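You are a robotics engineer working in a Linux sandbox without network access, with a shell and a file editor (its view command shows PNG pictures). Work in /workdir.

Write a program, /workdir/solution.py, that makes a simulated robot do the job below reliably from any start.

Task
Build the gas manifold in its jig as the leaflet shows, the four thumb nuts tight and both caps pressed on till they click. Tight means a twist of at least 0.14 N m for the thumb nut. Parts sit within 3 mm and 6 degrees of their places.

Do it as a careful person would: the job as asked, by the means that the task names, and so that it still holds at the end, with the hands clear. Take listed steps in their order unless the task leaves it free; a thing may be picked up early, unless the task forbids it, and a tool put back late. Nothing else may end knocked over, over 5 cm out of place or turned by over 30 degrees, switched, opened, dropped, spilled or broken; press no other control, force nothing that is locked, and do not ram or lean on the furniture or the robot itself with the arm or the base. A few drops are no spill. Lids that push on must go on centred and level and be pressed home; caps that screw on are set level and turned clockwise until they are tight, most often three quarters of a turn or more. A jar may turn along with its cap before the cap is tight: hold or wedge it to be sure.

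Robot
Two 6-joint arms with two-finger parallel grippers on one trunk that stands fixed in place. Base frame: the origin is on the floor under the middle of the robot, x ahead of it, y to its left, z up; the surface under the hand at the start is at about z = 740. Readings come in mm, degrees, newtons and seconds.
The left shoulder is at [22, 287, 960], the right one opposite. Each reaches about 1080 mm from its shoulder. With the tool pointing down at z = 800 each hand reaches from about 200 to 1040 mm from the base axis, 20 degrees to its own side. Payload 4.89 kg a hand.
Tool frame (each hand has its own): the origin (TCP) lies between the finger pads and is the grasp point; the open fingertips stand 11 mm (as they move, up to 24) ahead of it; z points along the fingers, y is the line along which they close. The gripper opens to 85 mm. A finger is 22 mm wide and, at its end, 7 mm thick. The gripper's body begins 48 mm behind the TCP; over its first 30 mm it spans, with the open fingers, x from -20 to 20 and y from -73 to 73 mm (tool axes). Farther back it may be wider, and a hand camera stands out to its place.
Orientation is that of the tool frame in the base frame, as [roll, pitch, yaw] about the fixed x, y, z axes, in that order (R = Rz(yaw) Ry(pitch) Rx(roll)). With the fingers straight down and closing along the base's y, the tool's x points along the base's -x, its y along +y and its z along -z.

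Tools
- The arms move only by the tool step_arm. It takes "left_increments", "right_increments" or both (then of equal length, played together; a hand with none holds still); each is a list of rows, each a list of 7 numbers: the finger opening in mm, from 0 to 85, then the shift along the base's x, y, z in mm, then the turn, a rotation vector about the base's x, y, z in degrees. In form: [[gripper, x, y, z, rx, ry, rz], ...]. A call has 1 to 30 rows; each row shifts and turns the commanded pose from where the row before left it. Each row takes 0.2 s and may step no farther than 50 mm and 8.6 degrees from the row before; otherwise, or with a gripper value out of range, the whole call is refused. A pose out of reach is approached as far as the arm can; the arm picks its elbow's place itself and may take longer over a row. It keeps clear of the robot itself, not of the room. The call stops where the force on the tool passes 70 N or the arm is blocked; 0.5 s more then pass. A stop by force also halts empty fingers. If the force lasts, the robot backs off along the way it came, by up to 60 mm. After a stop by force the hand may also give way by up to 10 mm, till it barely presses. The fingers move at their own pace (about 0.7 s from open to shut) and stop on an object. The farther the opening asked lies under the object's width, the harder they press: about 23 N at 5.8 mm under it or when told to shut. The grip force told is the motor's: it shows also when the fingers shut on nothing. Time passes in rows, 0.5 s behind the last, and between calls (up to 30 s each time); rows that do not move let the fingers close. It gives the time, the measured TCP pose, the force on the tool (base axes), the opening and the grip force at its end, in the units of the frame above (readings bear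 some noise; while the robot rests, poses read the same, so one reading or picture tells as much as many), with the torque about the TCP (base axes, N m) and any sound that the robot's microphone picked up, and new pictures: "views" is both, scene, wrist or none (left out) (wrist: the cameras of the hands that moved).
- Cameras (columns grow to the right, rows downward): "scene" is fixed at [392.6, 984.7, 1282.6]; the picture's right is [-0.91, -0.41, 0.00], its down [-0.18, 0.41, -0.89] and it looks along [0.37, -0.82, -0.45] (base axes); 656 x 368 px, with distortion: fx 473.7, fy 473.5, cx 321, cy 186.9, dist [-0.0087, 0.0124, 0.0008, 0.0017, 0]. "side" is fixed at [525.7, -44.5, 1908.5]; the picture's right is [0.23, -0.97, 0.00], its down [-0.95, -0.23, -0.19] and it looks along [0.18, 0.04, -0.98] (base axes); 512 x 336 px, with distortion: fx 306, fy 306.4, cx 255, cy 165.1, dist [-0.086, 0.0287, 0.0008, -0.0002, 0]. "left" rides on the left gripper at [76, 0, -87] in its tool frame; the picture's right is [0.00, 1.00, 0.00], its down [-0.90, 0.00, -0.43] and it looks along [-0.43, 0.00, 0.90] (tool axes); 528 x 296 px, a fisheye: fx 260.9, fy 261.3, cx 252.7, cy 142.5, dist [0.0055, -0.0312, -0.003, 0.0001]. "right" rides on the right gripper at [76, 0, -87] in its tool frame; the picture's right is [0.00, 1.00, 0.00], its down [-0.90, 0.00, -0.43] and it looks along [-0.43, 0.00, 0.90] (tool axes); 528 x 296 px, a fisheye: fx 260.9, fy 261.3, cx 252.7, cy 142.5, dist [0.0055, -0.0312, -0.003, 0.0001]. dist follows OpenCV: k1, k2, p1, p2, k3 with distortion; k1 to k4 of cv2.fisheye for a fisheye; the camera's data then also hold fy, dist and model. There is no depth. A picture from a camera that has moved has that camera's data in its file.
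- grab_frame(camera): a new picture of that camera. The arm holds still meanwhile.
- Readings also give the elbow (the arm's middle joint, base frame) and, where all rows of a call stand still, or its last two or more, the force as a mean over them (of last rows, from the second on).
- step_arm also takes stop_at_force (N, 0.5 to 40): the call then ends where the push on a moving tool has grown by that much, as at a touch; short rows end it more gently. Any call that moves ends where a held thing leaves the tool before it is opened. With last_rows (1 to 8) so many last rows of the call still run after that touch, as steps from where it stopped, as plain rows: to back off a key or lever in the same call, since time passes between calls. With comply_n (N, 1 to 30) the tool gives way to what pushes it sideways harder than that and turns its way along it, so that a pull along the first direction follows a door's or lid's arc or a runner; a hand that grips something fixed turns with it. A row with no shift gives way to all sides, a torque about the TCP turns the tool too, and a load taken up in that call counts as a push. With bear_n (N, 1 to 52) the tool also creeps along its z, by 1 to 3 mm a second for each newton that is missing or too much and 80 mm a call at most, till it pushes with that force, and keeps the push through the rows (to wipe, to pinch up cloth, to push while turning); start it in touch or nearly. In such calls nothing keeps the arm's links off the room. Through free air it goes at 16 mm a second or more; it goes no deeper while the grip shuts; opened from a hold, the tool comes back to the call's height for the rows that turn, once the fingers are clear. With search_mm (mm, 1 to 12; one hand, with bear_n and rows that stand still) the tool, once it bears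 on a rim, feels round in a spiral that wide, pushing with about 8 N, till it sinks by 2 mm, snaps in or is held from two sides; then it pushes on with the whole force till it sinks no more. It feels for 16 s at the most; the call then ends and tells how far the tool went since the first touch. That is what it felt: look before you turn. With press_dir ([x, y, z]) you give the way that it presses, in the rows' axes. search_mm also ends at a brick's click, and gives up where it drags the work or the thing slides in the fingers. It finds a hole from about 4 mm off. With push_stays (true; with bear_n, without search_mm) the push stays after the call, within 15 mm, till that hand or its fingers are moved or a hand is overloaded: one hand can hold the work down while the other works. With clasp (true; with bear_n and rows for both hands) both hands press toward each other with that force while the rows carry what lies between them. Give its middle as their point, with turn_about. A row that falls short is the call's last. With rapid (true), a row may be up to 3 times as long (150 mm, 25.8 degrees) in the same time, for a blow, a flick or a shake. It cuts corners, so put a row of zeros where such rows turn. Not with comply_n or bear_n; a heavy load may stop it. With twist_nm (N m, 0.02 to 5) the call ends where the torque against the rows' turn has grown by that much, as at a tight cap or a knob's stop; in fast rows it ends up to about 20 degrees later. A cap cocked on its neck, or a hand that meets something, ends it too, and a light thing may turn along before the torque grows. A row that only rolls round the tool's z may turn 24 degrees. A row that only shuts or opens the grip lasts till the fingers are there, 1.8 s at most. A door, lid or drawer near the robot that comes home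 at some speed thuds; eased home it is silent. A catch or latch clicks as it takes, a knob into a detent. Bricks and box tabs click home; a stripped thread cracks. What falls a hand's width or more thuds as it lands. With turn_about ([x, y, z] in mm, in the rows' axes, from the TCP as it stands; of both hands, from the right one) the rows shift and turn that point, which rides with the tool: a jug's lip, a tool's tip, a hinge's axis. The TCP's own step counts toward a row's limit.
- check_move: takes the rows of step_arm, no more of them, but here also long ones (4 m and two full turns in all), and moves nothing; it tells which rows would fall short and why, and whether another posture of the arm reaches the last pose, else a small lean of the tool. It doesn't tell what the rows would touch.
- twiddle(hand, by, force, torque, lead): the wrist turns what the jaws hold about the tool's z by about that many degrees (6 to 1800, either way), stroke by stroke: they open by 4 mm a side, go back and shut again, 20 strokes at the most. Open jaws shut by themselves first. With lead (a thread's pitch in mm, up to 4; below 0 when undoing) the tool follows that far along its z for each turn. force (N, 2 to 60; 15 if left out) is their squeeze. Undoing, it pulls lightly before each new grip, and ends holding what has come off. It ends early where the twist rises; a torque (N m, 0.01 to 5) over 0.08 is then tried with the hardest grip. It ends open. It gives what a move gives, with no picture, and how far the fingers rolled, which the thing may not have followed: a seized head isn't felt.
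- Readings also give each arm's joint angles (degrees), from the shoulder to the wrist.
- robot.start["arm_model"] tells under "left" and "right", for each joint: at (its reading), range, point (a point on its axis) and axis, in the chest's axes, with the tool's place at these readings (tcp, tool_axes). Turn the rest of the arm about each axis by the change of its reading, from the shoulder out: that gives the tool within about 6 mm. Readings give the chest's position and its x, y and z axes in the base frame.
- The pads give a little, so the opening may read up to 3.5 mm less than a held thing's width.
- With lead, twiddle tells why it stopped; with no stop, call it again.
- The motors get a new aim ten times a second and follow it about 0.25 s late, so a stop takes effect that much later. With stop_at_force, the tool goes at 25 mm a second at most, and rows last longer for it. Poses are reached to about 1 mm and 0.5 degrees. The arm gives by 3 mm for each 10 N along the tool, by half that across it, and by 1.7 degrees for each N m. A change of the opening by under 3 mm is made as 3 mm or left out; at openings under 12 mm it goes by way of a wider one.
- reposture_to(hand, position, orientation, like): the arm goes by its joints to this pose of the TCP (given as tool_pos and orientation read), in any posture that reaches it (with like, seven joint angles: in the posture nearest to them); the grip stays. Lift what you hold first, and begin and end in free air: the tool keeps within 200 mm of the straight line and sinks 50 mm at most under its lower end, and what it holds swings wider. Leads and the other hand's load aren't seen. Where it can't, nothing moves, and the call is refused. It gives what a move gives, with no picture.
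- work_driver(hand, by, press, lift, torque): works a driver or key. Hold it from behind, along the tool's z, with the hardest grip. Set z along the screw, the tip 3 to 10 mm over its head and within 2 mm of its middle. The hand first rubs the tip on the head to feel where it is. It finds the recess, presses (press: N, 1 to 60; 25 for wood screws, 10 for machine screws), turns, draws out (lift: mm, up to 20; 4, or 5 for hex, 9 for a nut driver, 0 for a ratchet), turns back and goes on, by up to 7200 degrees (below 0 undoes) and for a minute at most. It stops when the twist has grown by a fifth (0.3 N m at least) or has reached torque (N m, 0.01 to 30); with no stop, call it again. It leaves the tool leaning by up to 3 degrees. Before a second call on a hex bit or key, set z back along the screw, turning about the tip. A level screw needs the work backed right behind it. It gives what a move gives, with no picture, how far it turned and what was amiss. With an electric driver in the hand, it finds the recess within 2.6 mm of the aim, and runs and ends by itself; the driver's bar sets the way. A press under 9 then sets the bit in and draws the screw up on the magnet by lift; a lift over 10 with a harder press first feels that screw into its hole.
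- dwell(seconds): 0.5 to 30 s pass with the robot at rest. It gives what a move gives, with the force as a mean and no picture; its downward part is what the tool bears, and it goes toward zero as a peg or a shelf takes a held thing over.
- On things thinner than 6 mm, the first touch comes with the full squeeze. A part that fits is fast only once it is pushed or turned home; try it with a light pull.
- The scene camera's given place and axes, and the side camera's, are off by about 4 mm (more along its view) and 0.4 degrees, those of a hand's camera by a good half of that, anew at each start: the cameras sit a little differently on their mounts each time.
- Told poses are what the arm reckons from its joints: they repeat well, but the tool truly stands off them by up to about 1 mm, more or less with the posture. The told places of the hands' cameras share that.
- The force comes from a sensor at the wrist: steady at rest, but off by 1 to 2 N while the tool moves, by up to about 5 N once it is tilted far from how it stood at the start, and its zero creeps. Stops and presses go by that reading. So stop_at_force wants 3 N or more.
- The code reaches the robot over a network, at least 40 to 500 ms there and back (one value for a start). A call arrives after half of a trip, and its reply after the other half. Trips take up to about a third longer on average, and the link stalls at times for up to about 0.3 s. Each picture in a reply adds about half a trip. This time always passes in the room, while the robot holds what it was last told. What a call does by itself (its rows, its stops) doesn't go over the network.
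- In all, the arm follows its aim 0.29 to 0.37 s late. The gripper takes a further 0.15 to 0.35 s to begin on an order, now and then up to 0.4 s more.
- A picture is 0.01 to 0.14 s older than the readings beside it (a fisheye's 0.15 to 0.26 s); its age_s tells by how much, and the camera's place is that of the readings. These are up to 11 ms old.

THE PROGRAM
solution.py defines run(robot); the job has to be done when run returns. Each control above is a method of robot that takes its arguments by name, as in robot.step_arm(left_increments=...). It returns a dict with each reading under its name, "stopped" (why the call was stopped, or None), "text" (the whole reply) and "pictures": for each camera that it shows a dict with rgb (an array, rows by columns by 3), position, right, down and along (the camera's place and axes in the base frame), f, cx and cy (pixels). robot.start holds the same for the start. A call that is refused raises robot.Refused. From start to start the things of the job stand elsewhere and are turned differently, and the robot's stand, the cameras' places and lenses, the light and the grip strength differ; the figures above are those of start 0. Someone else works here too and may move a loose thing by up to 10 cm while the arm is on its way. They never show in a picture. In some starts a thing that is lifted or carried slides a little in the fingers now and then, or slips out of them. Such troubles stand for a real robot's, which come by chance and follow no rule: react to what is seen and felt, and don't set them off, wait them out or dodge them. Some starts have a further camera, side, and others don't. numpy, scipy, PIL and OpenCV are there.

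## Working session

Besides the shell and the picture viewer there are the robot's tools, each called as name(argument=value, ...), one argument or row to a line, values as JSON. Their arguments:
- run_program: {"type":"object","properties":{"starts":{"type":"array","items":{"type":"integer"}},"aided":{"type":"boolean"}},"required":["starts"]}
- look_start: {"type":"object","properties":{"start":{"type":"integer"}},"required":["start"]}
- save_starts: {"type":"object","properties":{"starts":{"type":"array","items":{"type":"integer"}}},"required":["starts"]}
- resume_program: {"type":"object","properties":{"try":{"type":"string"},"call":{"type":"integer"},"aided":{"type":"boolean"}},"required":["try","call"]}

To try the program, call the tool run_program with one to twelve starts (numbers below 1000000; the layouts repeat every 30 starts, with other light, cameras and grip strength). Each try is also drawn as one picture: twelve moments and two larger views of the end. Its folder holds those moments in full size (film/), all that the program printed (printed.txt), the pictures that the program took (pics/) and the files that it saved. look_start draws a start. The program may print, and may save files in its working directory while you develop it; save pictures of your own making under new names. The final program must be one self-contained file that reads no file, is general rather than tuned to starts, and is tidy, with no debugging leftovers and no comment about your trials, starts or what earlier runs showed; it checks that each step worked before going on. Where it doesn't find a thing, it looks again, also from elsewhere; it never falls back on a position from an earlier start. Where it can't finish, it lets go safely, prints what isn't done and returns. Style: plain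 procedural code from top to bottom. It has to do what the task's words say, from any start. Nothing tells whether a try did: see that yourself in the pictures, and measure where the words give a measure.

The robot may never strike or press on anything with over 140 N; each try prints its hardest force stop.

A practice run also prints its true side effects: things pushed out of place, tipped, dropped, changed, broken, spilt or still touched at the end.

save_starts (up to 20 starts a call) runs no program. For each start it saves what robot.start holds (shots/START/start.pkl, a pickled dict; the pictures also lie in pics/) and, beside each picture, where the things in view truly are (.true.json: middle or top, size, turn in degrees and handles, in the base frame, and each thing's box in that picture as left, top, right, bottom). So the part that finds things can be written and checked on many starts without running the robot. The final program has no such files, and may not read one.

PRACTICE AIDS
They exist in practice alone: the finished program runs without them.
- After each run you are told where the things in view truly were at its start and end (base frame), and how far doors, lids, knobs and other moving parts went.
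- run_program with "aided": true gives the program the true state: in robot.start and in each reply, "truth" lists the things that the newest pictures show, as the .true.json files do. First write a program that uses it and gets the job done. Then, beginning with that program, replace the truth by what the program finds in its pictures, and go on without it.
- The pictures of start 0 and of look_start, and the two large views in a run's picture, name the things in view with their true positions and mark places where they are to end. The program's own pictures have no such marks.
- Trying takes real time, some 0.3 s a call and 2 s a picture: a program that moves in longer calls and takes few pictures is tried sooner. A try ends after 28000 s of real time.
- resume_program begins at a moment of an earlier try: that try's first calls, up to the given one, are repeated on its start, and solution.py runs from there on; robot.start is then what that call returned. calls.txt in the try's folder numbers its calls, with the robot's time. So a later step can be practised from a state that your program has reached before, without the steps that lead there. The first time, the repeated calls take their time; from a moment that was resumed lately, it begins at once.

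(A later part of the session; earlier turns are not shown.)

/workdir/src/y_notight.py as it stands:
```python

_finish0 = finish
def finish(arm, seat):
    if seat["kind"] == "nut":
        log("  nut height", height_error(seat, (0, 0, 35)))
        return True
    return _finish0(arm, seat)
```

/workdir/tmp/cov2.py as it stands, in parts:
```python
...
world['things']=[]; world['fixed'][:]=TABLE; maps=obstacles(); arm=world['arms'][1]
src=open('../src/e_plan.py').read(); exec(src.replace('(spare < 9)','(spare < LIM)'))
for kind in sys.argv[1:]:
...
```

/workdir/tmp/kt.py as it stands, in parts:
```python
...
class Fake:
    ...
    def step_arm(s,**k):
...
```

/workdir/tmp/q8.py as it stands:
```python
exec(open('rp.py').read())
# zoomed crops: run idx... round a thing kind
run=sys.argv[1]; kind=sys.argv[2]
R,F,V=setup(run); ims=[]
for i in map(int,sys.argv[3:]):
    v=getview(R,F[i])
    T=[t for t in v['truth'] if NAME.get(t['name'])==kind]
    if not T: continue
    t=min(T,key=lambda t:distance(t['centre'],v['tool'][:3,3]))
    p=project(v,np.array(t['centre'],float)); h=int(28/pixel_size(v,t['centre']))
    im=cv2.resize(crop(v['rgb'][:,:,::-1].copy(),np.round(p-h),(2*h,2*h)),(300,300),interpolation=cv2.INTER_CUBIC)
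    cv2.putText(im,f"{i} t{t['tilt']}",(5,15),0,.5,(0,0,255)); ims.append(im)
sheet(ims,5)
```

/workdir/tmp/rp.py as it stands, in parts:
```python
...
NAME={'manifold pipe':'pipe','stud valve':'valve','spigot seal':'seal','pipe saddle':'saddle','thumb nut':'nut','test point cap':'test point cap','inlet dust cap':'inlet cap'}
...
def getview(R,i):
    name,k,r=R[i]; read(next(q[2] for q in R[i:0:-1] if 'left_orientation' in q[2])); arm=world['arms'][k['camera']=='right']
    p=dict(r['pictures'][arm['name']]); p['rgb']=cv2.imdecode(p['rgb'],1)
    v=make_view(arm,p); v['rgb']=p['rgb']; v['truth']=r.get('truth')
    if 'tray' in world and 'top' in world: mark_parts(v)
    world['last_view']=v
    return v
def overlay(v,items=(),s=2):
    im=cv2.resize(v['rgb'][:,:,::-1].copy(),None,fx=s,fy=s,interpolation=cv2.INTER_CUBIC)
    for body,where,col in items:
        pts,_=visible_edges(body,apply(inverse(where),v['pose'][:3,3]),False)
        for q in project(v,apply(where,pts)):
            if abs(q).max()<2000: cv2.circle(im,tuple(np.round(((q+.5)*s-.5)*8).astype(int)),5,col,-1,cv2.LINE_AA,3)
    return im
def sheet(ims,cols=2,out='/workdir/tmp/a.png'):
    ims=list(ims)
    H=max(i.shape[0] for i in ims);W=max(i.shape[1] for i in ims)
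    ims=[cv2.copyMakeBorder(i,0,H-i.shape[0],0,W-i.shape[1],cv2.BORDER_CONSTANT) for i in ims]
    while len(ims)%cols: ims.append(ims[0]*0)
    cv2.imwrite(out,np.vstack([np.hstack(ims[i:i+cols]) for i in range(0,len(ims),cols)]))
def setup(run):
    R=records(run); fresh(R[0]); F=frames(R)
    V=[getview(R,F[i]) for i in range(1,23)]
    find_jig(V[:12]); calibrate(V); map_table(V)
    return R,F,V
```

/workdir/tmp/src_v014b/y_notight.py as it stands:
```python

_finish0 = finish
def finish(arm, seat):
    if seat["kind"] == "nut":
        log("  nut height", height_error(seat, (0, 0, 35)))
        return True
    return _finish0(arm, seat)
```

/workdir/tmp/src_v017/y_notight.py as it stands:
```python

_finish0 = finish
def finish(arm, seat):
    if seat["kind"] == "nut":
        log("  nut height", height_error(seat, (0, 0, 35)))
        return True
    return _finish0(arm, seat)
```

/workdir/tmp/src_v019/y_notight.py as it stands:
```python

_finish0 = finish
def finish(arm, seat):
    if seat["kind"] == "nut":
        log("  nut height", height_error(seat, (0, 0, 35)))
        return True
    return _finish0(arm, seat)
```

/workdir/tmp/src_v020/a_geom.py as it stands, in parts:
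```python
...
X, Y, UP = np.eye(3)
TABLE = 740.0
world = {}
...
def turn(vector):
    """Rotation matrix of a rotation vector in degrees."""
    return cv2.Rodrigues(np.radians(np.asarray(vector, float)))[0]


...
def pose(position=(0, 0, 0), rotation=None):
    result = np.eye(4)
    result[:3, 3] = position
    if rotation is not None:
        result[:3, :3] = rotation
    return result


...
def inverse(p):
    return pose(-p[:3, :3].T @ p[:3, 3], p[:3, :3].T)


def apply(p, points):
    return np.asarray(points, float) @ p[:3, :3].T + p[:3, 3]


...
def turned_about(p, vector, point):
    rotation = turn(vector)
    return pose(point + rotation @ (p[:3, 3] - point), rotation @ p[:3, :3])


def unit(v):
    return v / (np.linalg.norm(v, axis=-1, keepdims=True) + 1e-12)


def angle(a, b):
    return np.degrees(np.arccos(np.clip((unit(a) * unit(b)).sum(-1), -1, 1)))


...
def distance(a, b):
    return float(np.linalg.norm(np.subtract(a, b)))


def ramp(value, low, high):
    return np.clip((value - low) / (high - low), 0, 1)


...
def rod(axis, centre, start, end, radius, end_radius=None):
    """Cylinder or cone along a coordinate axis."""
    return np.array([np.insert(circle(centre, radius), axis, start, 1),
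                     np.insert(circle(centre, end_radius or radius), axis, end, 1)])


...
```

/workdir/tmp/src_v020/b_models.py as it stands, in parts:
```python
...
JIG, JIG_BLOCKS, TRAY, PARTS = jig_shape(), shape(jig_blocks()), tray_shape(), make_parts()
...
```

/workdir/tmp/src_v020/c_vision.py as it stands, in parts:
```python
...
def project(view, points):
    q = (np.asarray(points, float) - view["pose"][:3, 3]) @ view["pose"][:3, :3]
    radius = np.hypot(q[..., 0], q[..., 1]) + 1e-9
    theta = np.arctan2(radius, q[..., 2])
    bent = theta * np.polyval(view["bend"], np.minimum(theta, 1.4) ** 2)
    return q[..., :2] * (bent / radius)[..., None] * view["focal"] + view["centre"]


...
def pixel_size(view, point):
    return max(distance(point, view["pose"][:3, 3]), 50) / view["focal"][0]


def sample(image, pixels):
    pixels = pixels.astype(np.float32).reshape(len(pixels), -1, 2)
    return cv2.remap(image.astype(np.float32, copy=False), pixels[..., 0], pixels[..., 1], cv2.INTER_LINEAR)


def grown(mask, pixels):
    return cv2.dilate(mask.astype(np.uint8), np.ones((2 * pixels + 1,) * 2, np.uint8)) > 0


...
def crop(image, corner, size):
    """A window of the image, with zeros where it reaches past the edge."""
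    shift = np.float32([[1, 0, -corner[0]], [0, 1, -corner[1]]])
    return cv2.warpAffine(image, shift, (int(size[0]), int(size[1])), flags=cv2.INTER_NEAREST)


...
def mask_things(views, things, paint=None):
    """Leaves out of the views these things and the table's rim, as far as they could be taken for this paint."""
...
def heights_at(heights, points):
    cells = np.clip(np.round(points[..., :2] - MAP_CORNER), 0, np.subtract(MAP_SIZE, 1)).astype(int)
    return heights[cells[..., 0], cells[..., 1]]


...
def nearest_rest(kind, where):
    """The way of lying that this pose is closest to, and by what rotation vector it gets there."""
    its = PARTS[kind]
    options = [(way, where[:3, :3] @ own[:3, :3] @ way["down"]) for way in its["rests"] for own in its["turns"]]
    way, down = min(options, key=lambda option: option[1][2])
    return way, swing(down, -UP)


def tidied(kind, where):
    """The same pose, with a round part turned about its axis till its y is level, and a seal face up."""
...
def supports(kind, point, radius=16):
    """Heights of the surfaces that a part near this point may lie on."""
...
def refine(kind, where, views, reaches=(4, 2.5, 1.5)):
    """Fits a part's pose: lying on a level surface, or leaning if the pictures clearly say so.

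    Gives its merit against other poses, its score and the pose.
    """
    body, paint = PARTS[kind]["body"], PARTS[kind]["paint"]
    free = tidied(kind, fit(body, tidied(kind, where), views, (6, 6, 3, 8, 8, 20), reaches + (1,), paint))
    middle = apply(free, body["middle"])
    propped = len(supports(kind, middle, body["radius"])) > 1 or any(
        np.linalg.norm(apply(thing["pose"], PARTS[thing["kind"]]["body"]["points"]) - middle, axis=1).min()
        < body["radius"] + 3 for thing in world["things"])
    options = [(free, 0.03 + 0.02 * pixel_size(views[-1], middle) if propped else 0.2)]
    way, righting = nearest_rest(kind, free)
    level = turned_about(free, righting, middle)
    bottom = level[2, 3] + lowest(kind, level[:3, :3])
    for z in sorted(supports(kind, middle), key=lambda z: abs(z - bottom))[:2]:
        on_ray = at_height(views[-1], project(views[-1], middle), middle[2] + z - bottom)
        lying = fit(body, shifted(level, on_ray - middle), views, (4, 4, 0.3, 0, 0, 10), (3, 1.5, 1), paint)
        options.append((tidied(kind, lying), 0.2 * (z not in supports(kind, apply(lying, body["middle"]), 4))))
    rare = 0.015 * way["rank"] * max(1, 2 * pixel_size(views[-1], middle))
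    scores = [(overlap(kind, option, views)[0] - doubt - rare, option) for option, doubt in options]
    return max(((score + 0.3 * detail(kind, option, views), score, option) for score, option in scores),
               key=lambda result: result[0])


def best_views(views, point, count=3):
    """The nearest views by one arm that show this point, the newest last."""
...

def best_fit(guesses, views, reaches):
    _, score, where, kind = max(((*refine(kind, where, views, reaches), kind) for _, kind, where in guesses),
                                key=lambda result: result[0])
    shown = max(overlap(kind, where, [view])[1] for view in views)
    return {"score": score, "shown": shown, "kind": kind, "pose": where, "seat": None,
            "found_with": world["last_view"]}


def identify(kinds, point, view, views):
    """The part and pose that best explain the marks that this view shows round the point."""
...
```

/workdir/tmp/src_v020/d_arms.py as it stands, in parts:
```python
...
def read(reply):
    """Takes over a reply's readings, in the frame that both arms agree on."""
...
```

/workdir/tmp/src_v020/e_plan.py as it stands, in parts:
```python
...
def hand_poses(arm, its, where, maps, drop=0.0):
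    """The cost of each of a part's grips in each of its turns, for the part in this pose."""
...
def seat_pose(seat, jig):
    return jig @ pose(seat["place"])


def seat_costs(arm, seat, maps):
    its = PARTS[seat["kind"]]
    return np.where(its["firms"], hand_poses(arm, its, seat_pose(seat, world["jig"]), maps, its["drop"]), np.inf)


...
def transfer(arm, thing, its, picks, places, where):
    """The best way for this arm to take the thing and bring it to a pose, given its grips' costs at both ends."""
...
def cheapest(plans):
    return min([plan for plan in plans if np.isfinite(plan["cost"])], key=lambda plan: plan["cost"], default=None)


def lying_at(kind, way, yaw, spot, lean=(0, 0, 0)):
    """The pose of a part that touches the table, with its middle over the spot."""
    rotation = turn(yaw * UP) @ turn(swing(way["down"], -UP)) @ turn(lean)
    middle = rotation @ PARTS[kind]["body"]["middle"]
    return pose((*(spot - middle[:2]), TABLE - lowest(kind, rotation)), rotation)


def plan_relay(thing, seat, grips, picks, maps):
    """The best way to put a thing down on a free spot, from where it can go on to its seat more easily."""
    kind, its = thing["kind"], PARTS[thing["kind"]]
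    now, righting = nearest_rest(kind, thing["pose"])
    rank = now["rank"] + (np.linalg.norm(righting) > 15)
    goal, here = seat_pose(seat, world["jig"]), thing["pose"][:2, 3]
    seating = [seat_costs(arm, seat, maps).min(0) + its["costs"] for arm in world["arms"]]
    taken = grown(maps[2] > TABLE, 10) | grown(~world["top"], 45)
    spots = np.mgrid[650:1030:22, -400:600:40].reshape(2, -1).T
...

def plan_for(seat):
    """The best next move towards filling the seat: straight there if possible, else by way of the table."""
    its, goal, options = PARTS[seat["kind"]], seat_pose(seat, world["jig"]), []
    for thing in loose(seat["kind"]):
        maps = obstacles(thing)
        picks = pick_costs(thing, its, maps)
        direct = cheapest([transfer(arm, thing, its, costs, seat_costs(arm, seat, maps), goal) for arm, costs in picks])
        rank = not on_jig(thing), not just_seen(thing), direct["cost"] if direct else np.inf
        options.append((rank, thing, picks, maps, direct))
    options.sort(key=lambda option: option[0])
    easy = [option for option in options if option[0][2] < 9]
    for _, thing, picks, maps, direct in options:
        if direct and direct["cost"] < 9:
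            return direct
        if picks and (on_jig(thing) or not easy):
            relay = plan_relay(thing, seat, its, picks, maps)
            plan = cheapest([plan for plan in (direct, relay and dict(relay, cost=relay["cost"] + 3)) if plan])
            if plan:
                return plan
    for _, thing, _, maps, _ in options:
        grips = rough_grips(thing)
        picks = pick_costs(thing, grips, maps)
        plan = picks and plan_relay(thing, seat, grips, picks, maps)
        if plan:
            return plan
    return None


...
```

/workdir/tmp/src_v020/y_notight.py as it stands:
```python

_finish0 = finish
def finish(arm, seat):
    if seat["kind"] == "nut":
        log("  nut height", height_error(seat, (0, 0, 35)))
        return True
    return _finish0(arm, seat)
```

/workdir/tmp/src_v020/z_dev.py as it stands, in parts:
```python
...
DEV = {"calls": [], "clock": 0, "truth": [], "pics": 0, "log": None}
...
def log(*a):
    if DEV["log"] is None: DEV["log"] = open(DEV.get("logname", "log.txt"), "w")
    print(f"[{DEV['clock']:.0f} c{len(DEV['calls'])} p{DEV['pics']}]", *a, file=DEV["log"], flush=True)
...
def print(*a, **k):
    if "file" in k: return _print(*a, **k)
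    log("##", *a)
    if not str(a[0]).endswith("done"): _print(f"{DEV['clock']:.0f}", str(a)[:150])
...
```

View /workdir/tmp/a.png

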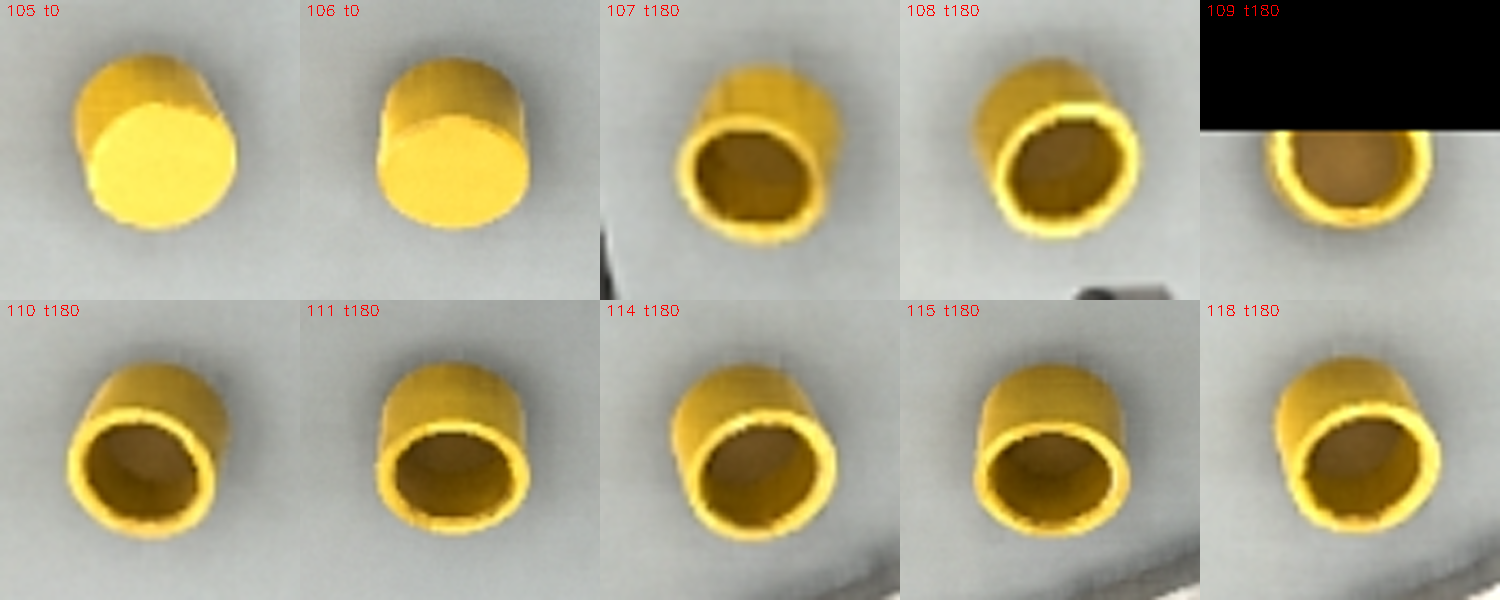

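```bash
cd /workdir; grep -h "found seal" runs/018_*/log.txt runs/023_*/log.txt | grep true-est | sed 's/ \+/ /g' | cut -c1-130; cd tmp; python q8.py 023_start35 seal 39 40 43 44 45 46 49 50 58 59
```

```text
[300 c148 p40] found seal [ 865. -295. 764.] tilt 0 s0.87 true-est [-1.1 0.2 0.1] tilt 0 shown 1.00
[343 c172 p44] found seal [ 865. -215. 764.] tilt 0 s0.86 true-est [-1.1 -0. 0. ] tilt 0 shown 1.00
[386 c196 p48] found seal [ 865. -335. 764.] tilt 0 s0.86 true-est [-1.3 0.2 0. ] tilt 0 shown 1.00
[432 c223 p52] found seal [ 865. -255. 764.] tilt 0 s0.87 true-est [-1.3 0.4 0. ] tilt 0 shown 1.00
[452 c234 p54] found seal [ 866. -255. 764.] tilt 0 s0.87 true-est [-0.8 0.3 0. ] tilt 0 shown 1.00
[417 c229 p54] found seal [ 864. -165. 764.] tilt 0 s0.88 true-est [ 0.3 -0.1 0.1] tilt 0 shown 1.00
[464 c258 p58] found seal [ 865. -285. 764.] tilt 0 s0.88 true-est [-0.6 0.1 0.1] tilt 0 shown 1.00
[473 c263 p60] found seal [ 863. -286. 764.] tilt 0 s0.88 true-est [0.8 0.9 0.1] tilt 0 shown 1.00
[482 c267 p62] found seal [ 864. -285. 764.] tilt 0 s0.88 true-est [-0.3 -0.1 0.1] tilt 0 shown 1.00
[489 c271 p64] found seal [ 864. -286. 764.] tilt 0 s0.89 true-est [-0.1 0.9 0.1] tilt 0 shown 1.00
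[495 c275 p66] found seal [ 864. -285. 764.] tilt 0 s0.88 true-est [-0.3 0.4 0.1] tilt 0 shown 1.00
[501 c279 p68] found seal [ 864. -286. 764.] tilt 0 s0.89 true-est [0.1 1.1 0.1] tilt 0 shown 1.00
[508 c283 p70] found seal [ 864. -285. 764.] tilt 0 s0.88 true-est [-0. -0.3 0.1] tilt 0 shown 1.00
[550 c307 p74] found seal [ 864. -205. 764.] tilt 0 s0.89 true-est [-0.3 0. 0.1] tilt 0 shown 1.00
[590 c332 p78] found seal [ 864. -245. 764.] tilt 0 s0.88 true-est [-0.3 0. 0. ] tilt 0 shown 1.00
[292 c161 p40] found seal [ 814. -115. 764.] tilt 0 s0.89 true-est [-0. -0.2 0.1] tilt 0 shown 1.00
[336 c190 p44] found seal [ 815. -155. 764.] tilt 0 s0.88 true-est [-0.5 -0.1 0.1] tilt 0 shown 1.00
[379 c216 p48] found seal [ 814. -234. 764.] tilt 0 s0.88 true-est [-0.2 -1.1 0. ] tilt 0 shown 1.00
[415 c239 p52] found seal [ 814. -194. 764.] tilt 0 s0.88 true-est [-0.1 -0.9 0. ] tilt 0 shown 1.00
[302 c154 p40] found seal [ 865. -295. 764.] tilt 0 s0.89 true-est [-0.7 -0.3 0.1] tilt 0 shown 1.00
[341 c178 p44] found seal [ 864. -215. 764.] tilt 0 s0.88 true-est [-0.4 -0.3 0.1] tilt 0 shown 1.00
[347 c182 p46] found seal [ 864. -214. 764.] tilt 0 s0.88 true-est [-0.3 -0.6 0.1] tilt 0 shown 1.00
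[402 c206 p50] found seal [ 865. -255. 764.] tilt 0 s0.86 true-est [-0.6 0. 0. ] tilt 0 shown 1.00
[463 c235 p54] found seal [ 864. -335. 764.] tilt 0 s0.89 true-est [-0.3 -0.2 0.1] tilt 0 shown 1.00
[314 c174 p42] found seal [ 865. -165. 764.] tilt 0 s0.90 true-est [-1. -0.4 0.1] tilt 0 shown 1.00
[354 c199 p46] found seal [ 864. -284. 764.] tilt 0 s0.90 true-est [-0.2 -1.1 0.1] tilt 0 shown 1.00
[396 c227 p50] found seal [ 864. -244. 764.] tilt 0 s0.88 true-est [-0.1 -0.8 0. ] tilt 0 shown 1.00
[435 c255 p54] found seal [ 865. -204. 764.] tilt 0 s0.87 true-est [-0.6 -1.3 0. ] tilt 0 shown 1.00
[277 c157 p40] found seal [ 813. -385. 764.] tilt 0 s0.89 true-est [ 0.6 -0.4 0. ] tilt 0 shown 1.00
[319 c181 p44] found seal [ 813. -304. 764.] tilt 0 s0.90 true-est [ 0.5 -0.8 0.1] tilt 0 shown 1.00
[360 c209 p48] found seal [ 813. -265. 764.] tilt 0 s0.89 true-est [ 0.6 -0.5 0.1] tilt 0 shown 1.00
[392 c231 p52] found seal [ 813. -344. 764.] tilt 0 s0.90 true-est [ 0.6 -0.6 0.1] tilt 0 shown 1.00
[88 c47 p22] found seal [ 813. -233. 764.] tilt 0 s0.70 true-est [ 0.8 -1.7 0.1] tilt 0 shown 0.99
[88 c47 p22] found seal [ 814. -195. 762.] tilt 5 s0.70 true-est [ 0.2 -0.5 1.6] tilt 0 shown 0.99
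[290 c156 p40] found seal [ 814. -115. 764.] tilt 0 s0.88 true-est [-0.2 0.2 0.1] tilt 0 shown 1.00
[333 c183 p44] found seal [ 814. -156. 764.] tilt 0 s0.87 true-est [-0.2 1.1 0.1] tilt 0 shown 1.00
[339 c187 p46] found seal [ 815. -155. 764.] tilt 0 s0.88 true-est [-0.5 0.2 0.1] tilt 0 shown 1.00
[381 c212 p50] found seal [ 817. -234. 758.] tilt 5 s0.85 true-est [-3.2 -0.8 5.9] tilt 0 shown 1.00
[433 c241 p55] found seal [791. 123. 780.] tilt 0 s0.81 true-est [ 1. -1.1 4. ] tilt 139 shown 1.00
[440 c245 p57] found seal [794. 122. 780.] tilt 44 s0.78 true-est [-2. 0.4 4.2] tilt 139 shown 1.00
[449 c250 p59] found seal [ 815. -195. 761.] tilt 10 s0.82 true-est [-1.4 0.5 3.3] tilt 0 shown 1.00
[518 c280 p64] found seal [793. 121. 785.] tilt 2 s0.80 true-est [-1.9 0.5 -1. ] tilt 135 shown 0.79
[526 c284 p66] found seal [793. 121. 785.] tilt 90 s0.79 true-est [-1.5 0.3 -0.9] tilt 135 shown 0.66
[536 c288 p68] found seal [793. 121. 784.] tilt 45 s0.65 true-est [-2. -0. 0.5] tilt 135 shown 0.51
[542 c292 p70] found seal [792. 122. 785.] tilt 41 s0.64 true-est [-0.5 -0.6 -1.1] tilt 135 shown 0.47
[577 c314 p72] found seal [693. 121. 742.] tilt 0 s0.90 true-est [-0.7 -0.5 0. ] tilt 180 shown 1.00
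[266 c150 p40] found seal [ 815. -166. 764.] tilt 0 s0.89 true-est [-0.6 0.5 0.1] tilt 0 shown 1.00
[312 c180 p44] found seal [ 814. -205. 764.] tilt 0 s0.89 true-est [0.3 0.1 0.1] tilt 0 shown 1.00
[348 c204 p48] found seal [ 814. -245. 764.] tilt 0 s0.89 true-est [ 0.4 -0.2 0.1] tilt 0 shown 1.00
[386 c231 p52] found seal [ 814. -285. 764.] tilt 0 s0.89 true-est [0.4 0. 0. ] tilt 0 shown 1.00
[393 c236 p54] found seal [ 814. -285. 764.] tilt 0 s0.88 true-est [ 0.5 -0.2 0. ] tilt 0 shown 1.00
```

View /workdir/tmp/a.png

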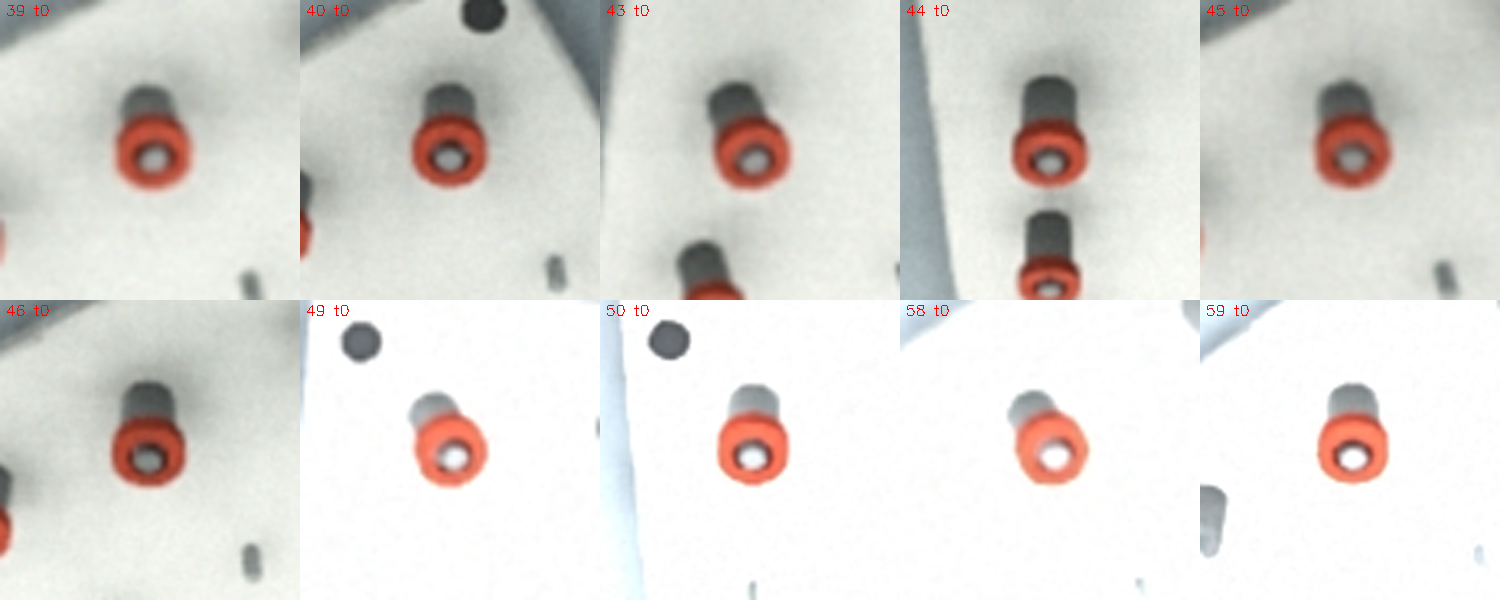

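```bash
cd /workdir; python - <<'E'
p='src/c_vision.py'; s=open(p).read()
old=s[s.index("    propped = len(supports"):s.index("    level = turned_about(free, righting, middle)")]
new='''    way, righting = nearest_rest(kind, free)
    propped = np.linalg.norm(righting) > 15 and (len(supports(kind, middle, body["radius"])) > 1 or any(
        np.linalg.norm(apply(thing["pose"], PARTS[thing["kind"]]["body"]["points"]) - middle, axis=1).min()
        < body["radius"] + 3 for thing in world["things"]))
    options = [(free, 0.03 + 0.02 * pixel_size(views[-1], middle) if propped else 0.2)]
'''
s=s.replace(old,new)
s=s.replace('''def best_fit(guesses, views, reaches):
    _, score, where, kind = max(((*refine(kind, where, views, reaches), kind) for _, kind, where in guesses),
                                key=lambda result: result[0])
''','''def cap_way_round(kind, where, views):
    """A cap's pose with the right end open: the open end shows a dark hollow in a lighter rim."""
    radius, _, height = PARTS[kind]["body"]["skin"].max(0)
    votes = 0
    for view, (z, outward) in itertools.product(views, ((0, -1), (height, 1))):
        end = where @ pose(z * UP)
        facing = outward * unit(view["pose"][:3, 3] - end[:3, 3]) @ end[:3, 2]
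        rings = [project(view, apply(end, rod(2, (0, 0), 0, 0, r)[0])) for r in (0.35 * radius, radius - 1.6)]
        if facing > 0.15 and sample(view["usable"], rings[1]).mean() > 0.7:
            middle, rim = (np.median(sample(view["colours"][..., 0], ring)) for ring in rings)
            votes += outward * facing * (1 - 2 * ramp(rim - middle, 0.05, 0.35))
    return where if votes >= 0 else tidied(kind, where @ pose(height * UP, turn(180 * X)))


def best_fit(guesses, views, reaches):
    _, score, where, kind = max(((*refine(kind, where, views, reaches), kind) for _, kind, where in guesses),
                                key=lambda result: result[0])
    where = cap_way_round(kind, where, views) if "cap" in kind else where
''')
open(p,'w').write(s)
E
cd tmp; cat > q9.py <<'E'
"""q9.py run kind groups(1,2 3,4): identify the thing of this kind nearest to the tool in these pictures"""
exec(open('rp.py').read())
run=sys.argv[1]; kind=sys.argv[2]
R,F,V=setup(run)
def bbc(kind, where):
    s = PARTS[kind]["body"]["skin"]; return apply(where, (s.min(0) + s.max(0)) / 2)
ims=[]
_r=ramp
for g in sys.argv[3:]:
    vs=[getview(R,F[int(i)]) for i in g.split(',')]; v=vs[-1]
    T=[t for u in vs for t in u['truth'] if NAME.get(t['name'])==kind]
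    t=min(T,key=lambda t:distance(t['centre'],v['tool'][:3,3]))
    mask_things(vs,[],PARTS[kind]['paint'])
    u=best_views(vs,np.array(t['centre'],float))[-1]
    th=identify([k for k in PARTS if PARTS[k]['paint']==PARTS[kind]['paint']],np.array(t['centre'],float),u,vs)
    print(g,th['kind'],f"s{th['score']:.2f}",'err',(t['centre']-bbc(th['kind'],th['pose'])).round(1),'tilt',round(angle(th['pose'][:3,2],UP)),'true',t['tilt'])
    for u in vs[-2:]:
        p=project(u,np.array(t['centre'],float)); h=int((PARTS[kind]['body']['radius']+12)/pixel_size(u,t['centre']))
        ims.append(cv2.resize(crop(overlay(u,[(PARTS[th['kind']]['body'],th['pose'],(255,0,0))],4),np.round(4*(p-h)),(8*h,8*h)),(250,250)))
sheet(ims,6)
E
export OMP_NUM_THREADS=1
python q9.py 023_start135 "inlet cap" 105,106 107,108,109 110,111 114,115 118,119 & python q9.py 023_start35 seal 39,40 49,50 58,59 56,57 65,66 67,68 69,70; wait
```

```text
105,106 inlet cap s0.93 err [1.3 0.2 0.1] tilt 0 true 0
107,108,109 inlet cap s0.86 err [ 0.6 -0.1 -0.2] tilt 180 true 180
110,111 inlet cap s0.92 err [-0.  -0.2 -0.2] tilt 180 true 180
114,115 inlet cap s0.92 err [-0.3 -0.1 -0.1] tilt 180 true 180
118,119 inlet cap s0.91 err [ 0.4 -0.8 -0.2] tilt 180 true 180
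39,40 seal s0.88 err [-0.2  0.2  0.1] tilt 0 true 0
49,50 seal s0.82 err [-0.1 -0.3  0. ] tilt 0 true 0
58,59 seal s0.81 err [ 0.  -0.3  0. ] tilt 0 true 0
56,57 seal s0.78 err [-1.9  0.4  4.1] tilt 44 true 139
65,66 seal s0.54 err [-5.3  1.4  4. ] tilt 0 true 135
67,68 seal s0.67 err [-13.1  -3.2   4. ] tilt 0 true 135
69,70 seal s0.64 err [-14.3  -2.6   4. ] tilt 0 true 135
```

```bash
cd /workdir/tmp; export OMP_NUM_THREADS=1; python q9.py 023_start35 seal 56,57 65,66 67,68 69,70 53,54,55 62,63,64
```

```text
56,57 seal s0.78 err [-1.9  0.4  4.1] tilt 44 true 139
65,66 seal s0.54 err [-5.3  1.4  4. ] tilt 0 true 135
67,68 seal s0.67 err [-13.1  -3.2   4. ] tilt 0 true 135
69,70 seal s0.64 err [-14.3  -2.6   4. ] tilt 0 true 135
53,54,55 seal s0.81 err [ 0.9 -1.2  4. ] tilt 0 true 139
62,63,64 seal s0.51 err [-1.3  0.1  3.9] tilt 0 true 135
```

View /workdir/tmp/a.png

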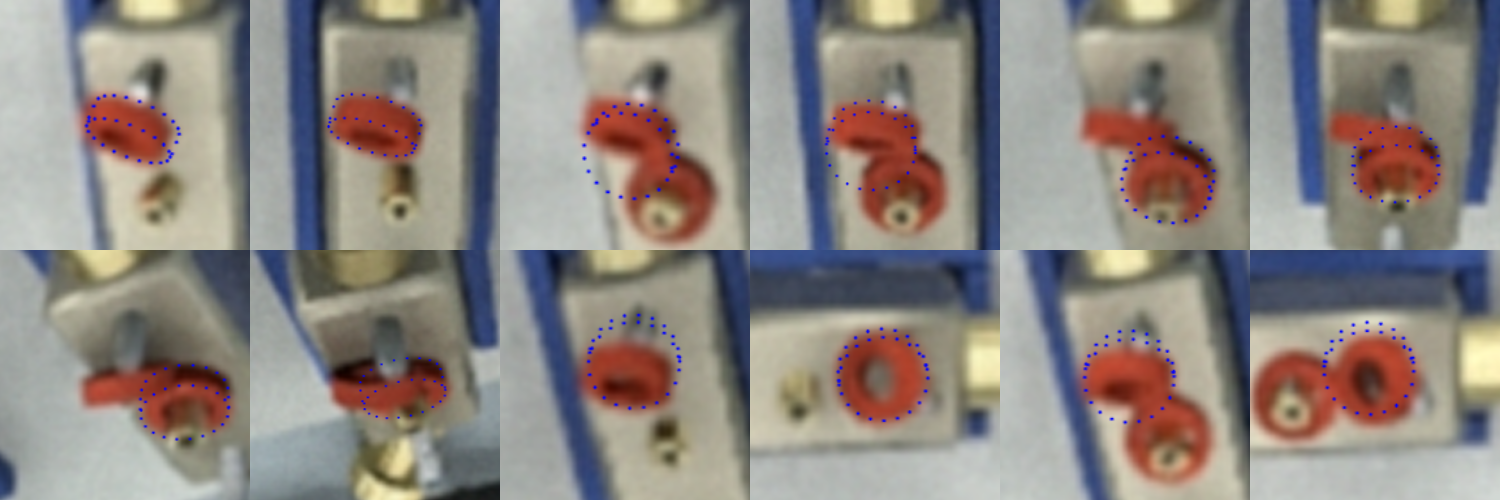

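```bash
cd /workdir; python - <<'E'
p='src/e_plan.py'; s=open(p).read()
old=s[s.index("def plan_relay("):s.index("def plan_for(")]
new='''def next_move_costs(arm, seat, way, spot, maps):
    """What each grip costs at the end of a move from this way of lying: in the seat, or lying a better way."""
    its, costs = PARTS[seat["kind"]], [seat_costs(arm, seat, maps).min(0)]
    for better in [other for other in its["rests"] if other["rank"] < way["rank"]]:
        costs += [hand_poses(arm, its, lying_at(seat["kind"], better, yaw, spot, lean), maps, 2.0).min(0)
                  + 14 + 20 * better["rank"] for yaw in range(0, 360, 90) for lean in better["leans"]]
    return np.min(costs, 0) + its["costs"]


def plan_relay(thing, seat, grips, picks, maps):
    """The best way to put a thing down on a free spot, from where it can go on to its seat more easily."""
    kind, its = thing["kind"], PARTS[thing["kind"]]
    now, righting = nearest_rest(kind, thing["pose"])
    rank = now["rank"] + (np.linalg.norm(righting) > 15)
    goal, here = seat_pose(seat, world["jig"]), thing["pose"][:2, 3]
    taken = grown(maps[2] > TABLE, 10) | grown(~world["top"], 45)
    spots = np.mgrid[650:1030:22, -400:600:40].reshape(2, -1).T
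    middle = goal[:2, 3] if kind == "pipe" or rank else world["chest"][:2] + (690, 0)
    spots = spots[np.argsort(np.linalg.norm(spots - middle, axis=1) + 0.5 * np.linalg.norm(spots - here, axis=1))]
    plans, tried = [], []
    ways = [way for way in its["rests"] if way["leans"] and way["rank"] < max(rank + (grips is not its), 1)]
    for spot in spots[~heights_at(taken, spots)]:
        if any(distance(spot, other) < 60 for other in tried):
            continue
        for way in ways:
            yaws = [yaw for yaw in range(0, 360 if way["down"][2] > -0.99 else grips["symmetry"], 30)
                    if not heights_at(taken, apply(lying_at(kind, way, yaw, spot), its["body"]["skin"])).any()]
            if yaws and not (tried and tried[-1] is spot):
                tried.append(spot)
            next_moves = [(arm, next_move_costs(arm, seat, way, spot, maps)) for arm in world["arms"] if yaws]
            for yaw in yaws:
                lying = lying_at(kind, way, yaw, spot)
                onward = min((hand_poses(arm, its, lying, maps).min(0) + costs).min() for arm, costs in next_moves)
                dead_end = not np.isfinite(onward)
                if rank:
                    onward = min(onward, 14 + 25 * way["rank"])
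                for lean, (arm, costs) in itertools.product(way["leans"] if np.isfinite(onward) else (), picks):
                    release = lying_at(kind, way, yaw, spot, lean)
                    plan = transfer(arm, thing, grips, costs, hand_poses(arm, grips, release, maps, 2.0), release)
                    plans.append(dict(plan, cost=plan["cost"] + onward + np.linalg.norm(lean) / 10, lying=lying,
                                      dead_end=dead_end and way["rank"] > 0))
        if len(tried) >= (10 if (cheapest(plans) or {"dead_end": True})["dead_end"] else 2):
            break
    return cheapest(plans)


'''
s=s.replace(old,new); open(p,'w').write(s)
E
cd tmp; export OMP_NUM_THREADS=1; (V=1 timeout 550 python rt.py pipe t 0 5 12 > o1.txt 2>&1 & V=1 timeout 550 python rt.py saddle t 5 12 > o2.txt 2>&1; wait); cat o1.txt o2.txt
```

```text
0 rest 0 [936. 198.] [131.  86.] x [1.  0.2] z [ 0. -0.] ok D(12,12) cpu 0
0 rest 0 [960. 151.] [156.  39.] x [ 1. -0.] z [-0. -0.] ok D(16,16) cpu 0
0 rest 1 [965. 115.] [161.   3.] x [ 0.2 -0. ] z [-1.  0.] ok R0(33,32) D(12,12) cpu 1
0 rest 1 [944. 237.] [139. 125.] x [-0.2  0. ] z [ 1. -0.] ok rR1(0,0) R0(33,32) D(0,0) cpu 2
0 rest 2 [934. 117.] [130.   5.] x [-0.2 -0. ] z [-1.  -0.1] ok R0(30,30) D(0,0) cpu 1
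0 rest 2 [957. 205.] [153.  92.] x [-0.2  0. ] z [-1.   0.2] ok R0(30,30) D(12,12) cpu 1
5 rest 0 [941. 114.] [135. -48.] x [1.  0.1] z [ 0. -0.] ok rR0(24,24) D(12,12) cpu 1
5 rest 0 [928. 243.] [123.  81.] x [1.  0.3] z [ 0. -0.] ok D(0,0) cpu 0
5 rest 1 [941. 149.] [135. -13.] x [ 0.2 -0. ] z [-1.   0.1] ok R0(30,30) D(12,12) cpu 1
5 rest 1 [959. 128.] [154. -34.] x [ 0.2 -0. ] z [-1.   0.1] ok R0(33,32) D(12,12) cpu 1
5 rest 2 [986. 157.] [181.  -5.] x [-0.2 -0.1] z [-0.9 -0.3] ok R0(30,30) D(12,12) cpu 1
5 rest 2 [987. 203.] [182.  41.] x [-0.2  0. ] z [-1.   0.1] ok R0(30,30) D(12,12) cpu 1
12 rest 0 [953. 195.] [148.  82.] x [ 0.9 -0.3] z [-0. -0.] ok D(12,12) cpu 0
12 rest 0 [954. 176.] [149.  63.] x [-1.   0.3] z [0. 0.] ok D(10,10) cpu 0
12 rest 1 [981. 150.] [176.  37.] x [ 0.2 -0. ] z [-1.   0.2] ok R0(33,32) D(0,0) cpu 1
12 rest 1 [926.  63.] [120. -50.] x [ 0.2 -0. ] z [-1.   0.1] ok R0(33,32) D(0,0) cpu 1
12 rest 2 [950. 112.] [145.  -1.] x [ 0.2 -0. ] z [ 1.  -0.2] ok rR1(24,24) R0(30,30) D(0,0) cpu 5
12 rest 2 [973. 166.] [167.  53.] x [0.2 0.1] z [0.9 0.4] ok rR1(12,12) R0(30,30) D(0,0) cpu 2
pipe t {0: '6/6', 1: '6/6', 2: '6/6'}
5 rest 0 [ 834. -297.] [  29. -459.] x [-0.8  0.5] z [0. 0.] ok D(10,10) cpu 0
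5 rest 0 [ 952. -342.] [ 147. -504.] x [-0.9  0.4] z [0. 0.] ok D(10,10) cpu 0
5 rest 1 [684. -38.] [-121. -200.] x [-0.8  0.6] z [-0.6 -0.8] ok R0(34,56) D(0,0) cpu 3
5 rest 1 [ 880. -311.] [  75. -474.] x [0.9 0.4] z [-0.4  0.9] ok R0(34,56) D(20,20) cpu 1
5 rest 2 [ 966. -283.] [ 161. -445.] x [-0.7 -0.3] z [0.6 0.3] ok rR1(24,24) R0(51,45) D(20,20) cpu 8
5 rest 2 [ 764. -351.] [ -41. -513.] x [-0.7 -0.1] z [0.7 0.1] ok R0(36,60) D(0,0) cpu 2
5 rest 3 [ 940. -282.] [ 134. -444.] x [-0.9  0.4] z [0. 0.] ok R1(0,44) R0(51,45) D(20,20) cpu 4
5 rest 3 [ 791. -357.] [ -15. -519.] x [-1. -0.] z [-0.  0.] ok R1(35,9) R0(51,45) D(0,0) cpu 6
12 rest 0 [ 672. -219.] [-133. -332.] x [ 0.6 -0.8] z [-0. -0.] ok D(0,0) cpu 0
12 rest 0 [657. 143.] [-148.   30.] x [0.8 0.6] z [ 0. -0.] ok D(0,0) cpu 0
12 rest 1 [ 692. -125.] [-113. -238.] x [-1.   0.2] z [-0.2 -1. ] ok R0(34,56) D(0,0) cpu 2
12 rest 1 [706. 115.] [-100.    2.] x [0.4 0.9] z [-0.9  0.4] ok R0(34,56) D(0,0) cpu 3
12 rest 2 [ 721. -239.] [ -85. -352.] x [-0.5  0.5] z [ 0.5 -0.5] ok R0(51,45) D(0,0) cpu 2
12 rest 2 [ 708. -244.] [ -98. -357.] x [0.4 0.6] z [-0.4 -0.6] ok R0(51,45) D(0,0) cpu 2
12 rest 3 [ 721. -209.] [ -84. -322.] x [ 0.3 -1. ] z [-0. -0.] ok R1(35,9) R0(51,45) D(0,0) cpu 8
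12 rest 3 [ 670. -294.] [-135. -407.] x [0.5 0.9] z [ 0. -0.] ok R1(35,9) R0(51,45) D(0,0) cpu 3
saddle t {0: '4/4', 1: '4/4', 2: '4/4', 3: '4/4'}
```

```bash
cd /workdir; cat > src/y_drop.py <<'E'

import random
DROP = {"valve": 0.4, "seal": 0.4, "pipe": 0.7, "saddle": 0.6, "nut": 0.4, "test point cap": 0.9, "inlet cap": 0.9}
_insert0, _step0 = insert, step
def insert(plan, seat):
    if "rng" not in DEV: DEV["rng"] = random.Random(int(world["jig"][1, 3] * 1000))
    if not seat.get("tried"):
        seat["tried"] = True
        DEV["drop"] = DEV["rng"].random() < DROP[seat["kind"]]
    try: _insert0(plan, seat)
    finally: DEV["drop"] = False
def step(arm, shifts, **options):
    if DEV.get("drop") and arm["load"] and len(shifts) > 5 and np.linalg.norm(np.sum(shifts, 0)[:2]) > 30:
        DEV["drop"] = False
        r = DEV["rng"]; k = r.randint(1, 4) if r.random() < 0.65 else r.randint(1, len(shifts) - 3)
        rows = [[float(0 if i < k else arm["opening"] + 10), *map(float, s)] for i, s in enumerate(shifts[:k + 3])]
        read(world["robot"].step_arm(**{arm["name"] + "_increments": rows}))
        log("DROP", arm["load"]["kind"], apply(inverse(world["jig"]), bbc(arm["load"]["kind"], arm["load"]["pose"])))
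        return _step0(arm, np.zeros((1, 6)))
    return _step0(arm, shifts, **options)
E
./build.sh src/y_notight.py src/y_drop.py
cd tmp; export OMP_NUM_THREADS=1; (for k in valve seal saddle nut g i; do nice -n 19 python rt.py $k j 0 5 12 > rt_$k.j.txt 2>&1; done;  for k in valve seal nut g i; do nice -n 19 python rt.py $k t 1 7 > rt_$k.t.txt 2>&1; done) > /dev/null 2>&1 &
```

```text
1817 solution.py
```

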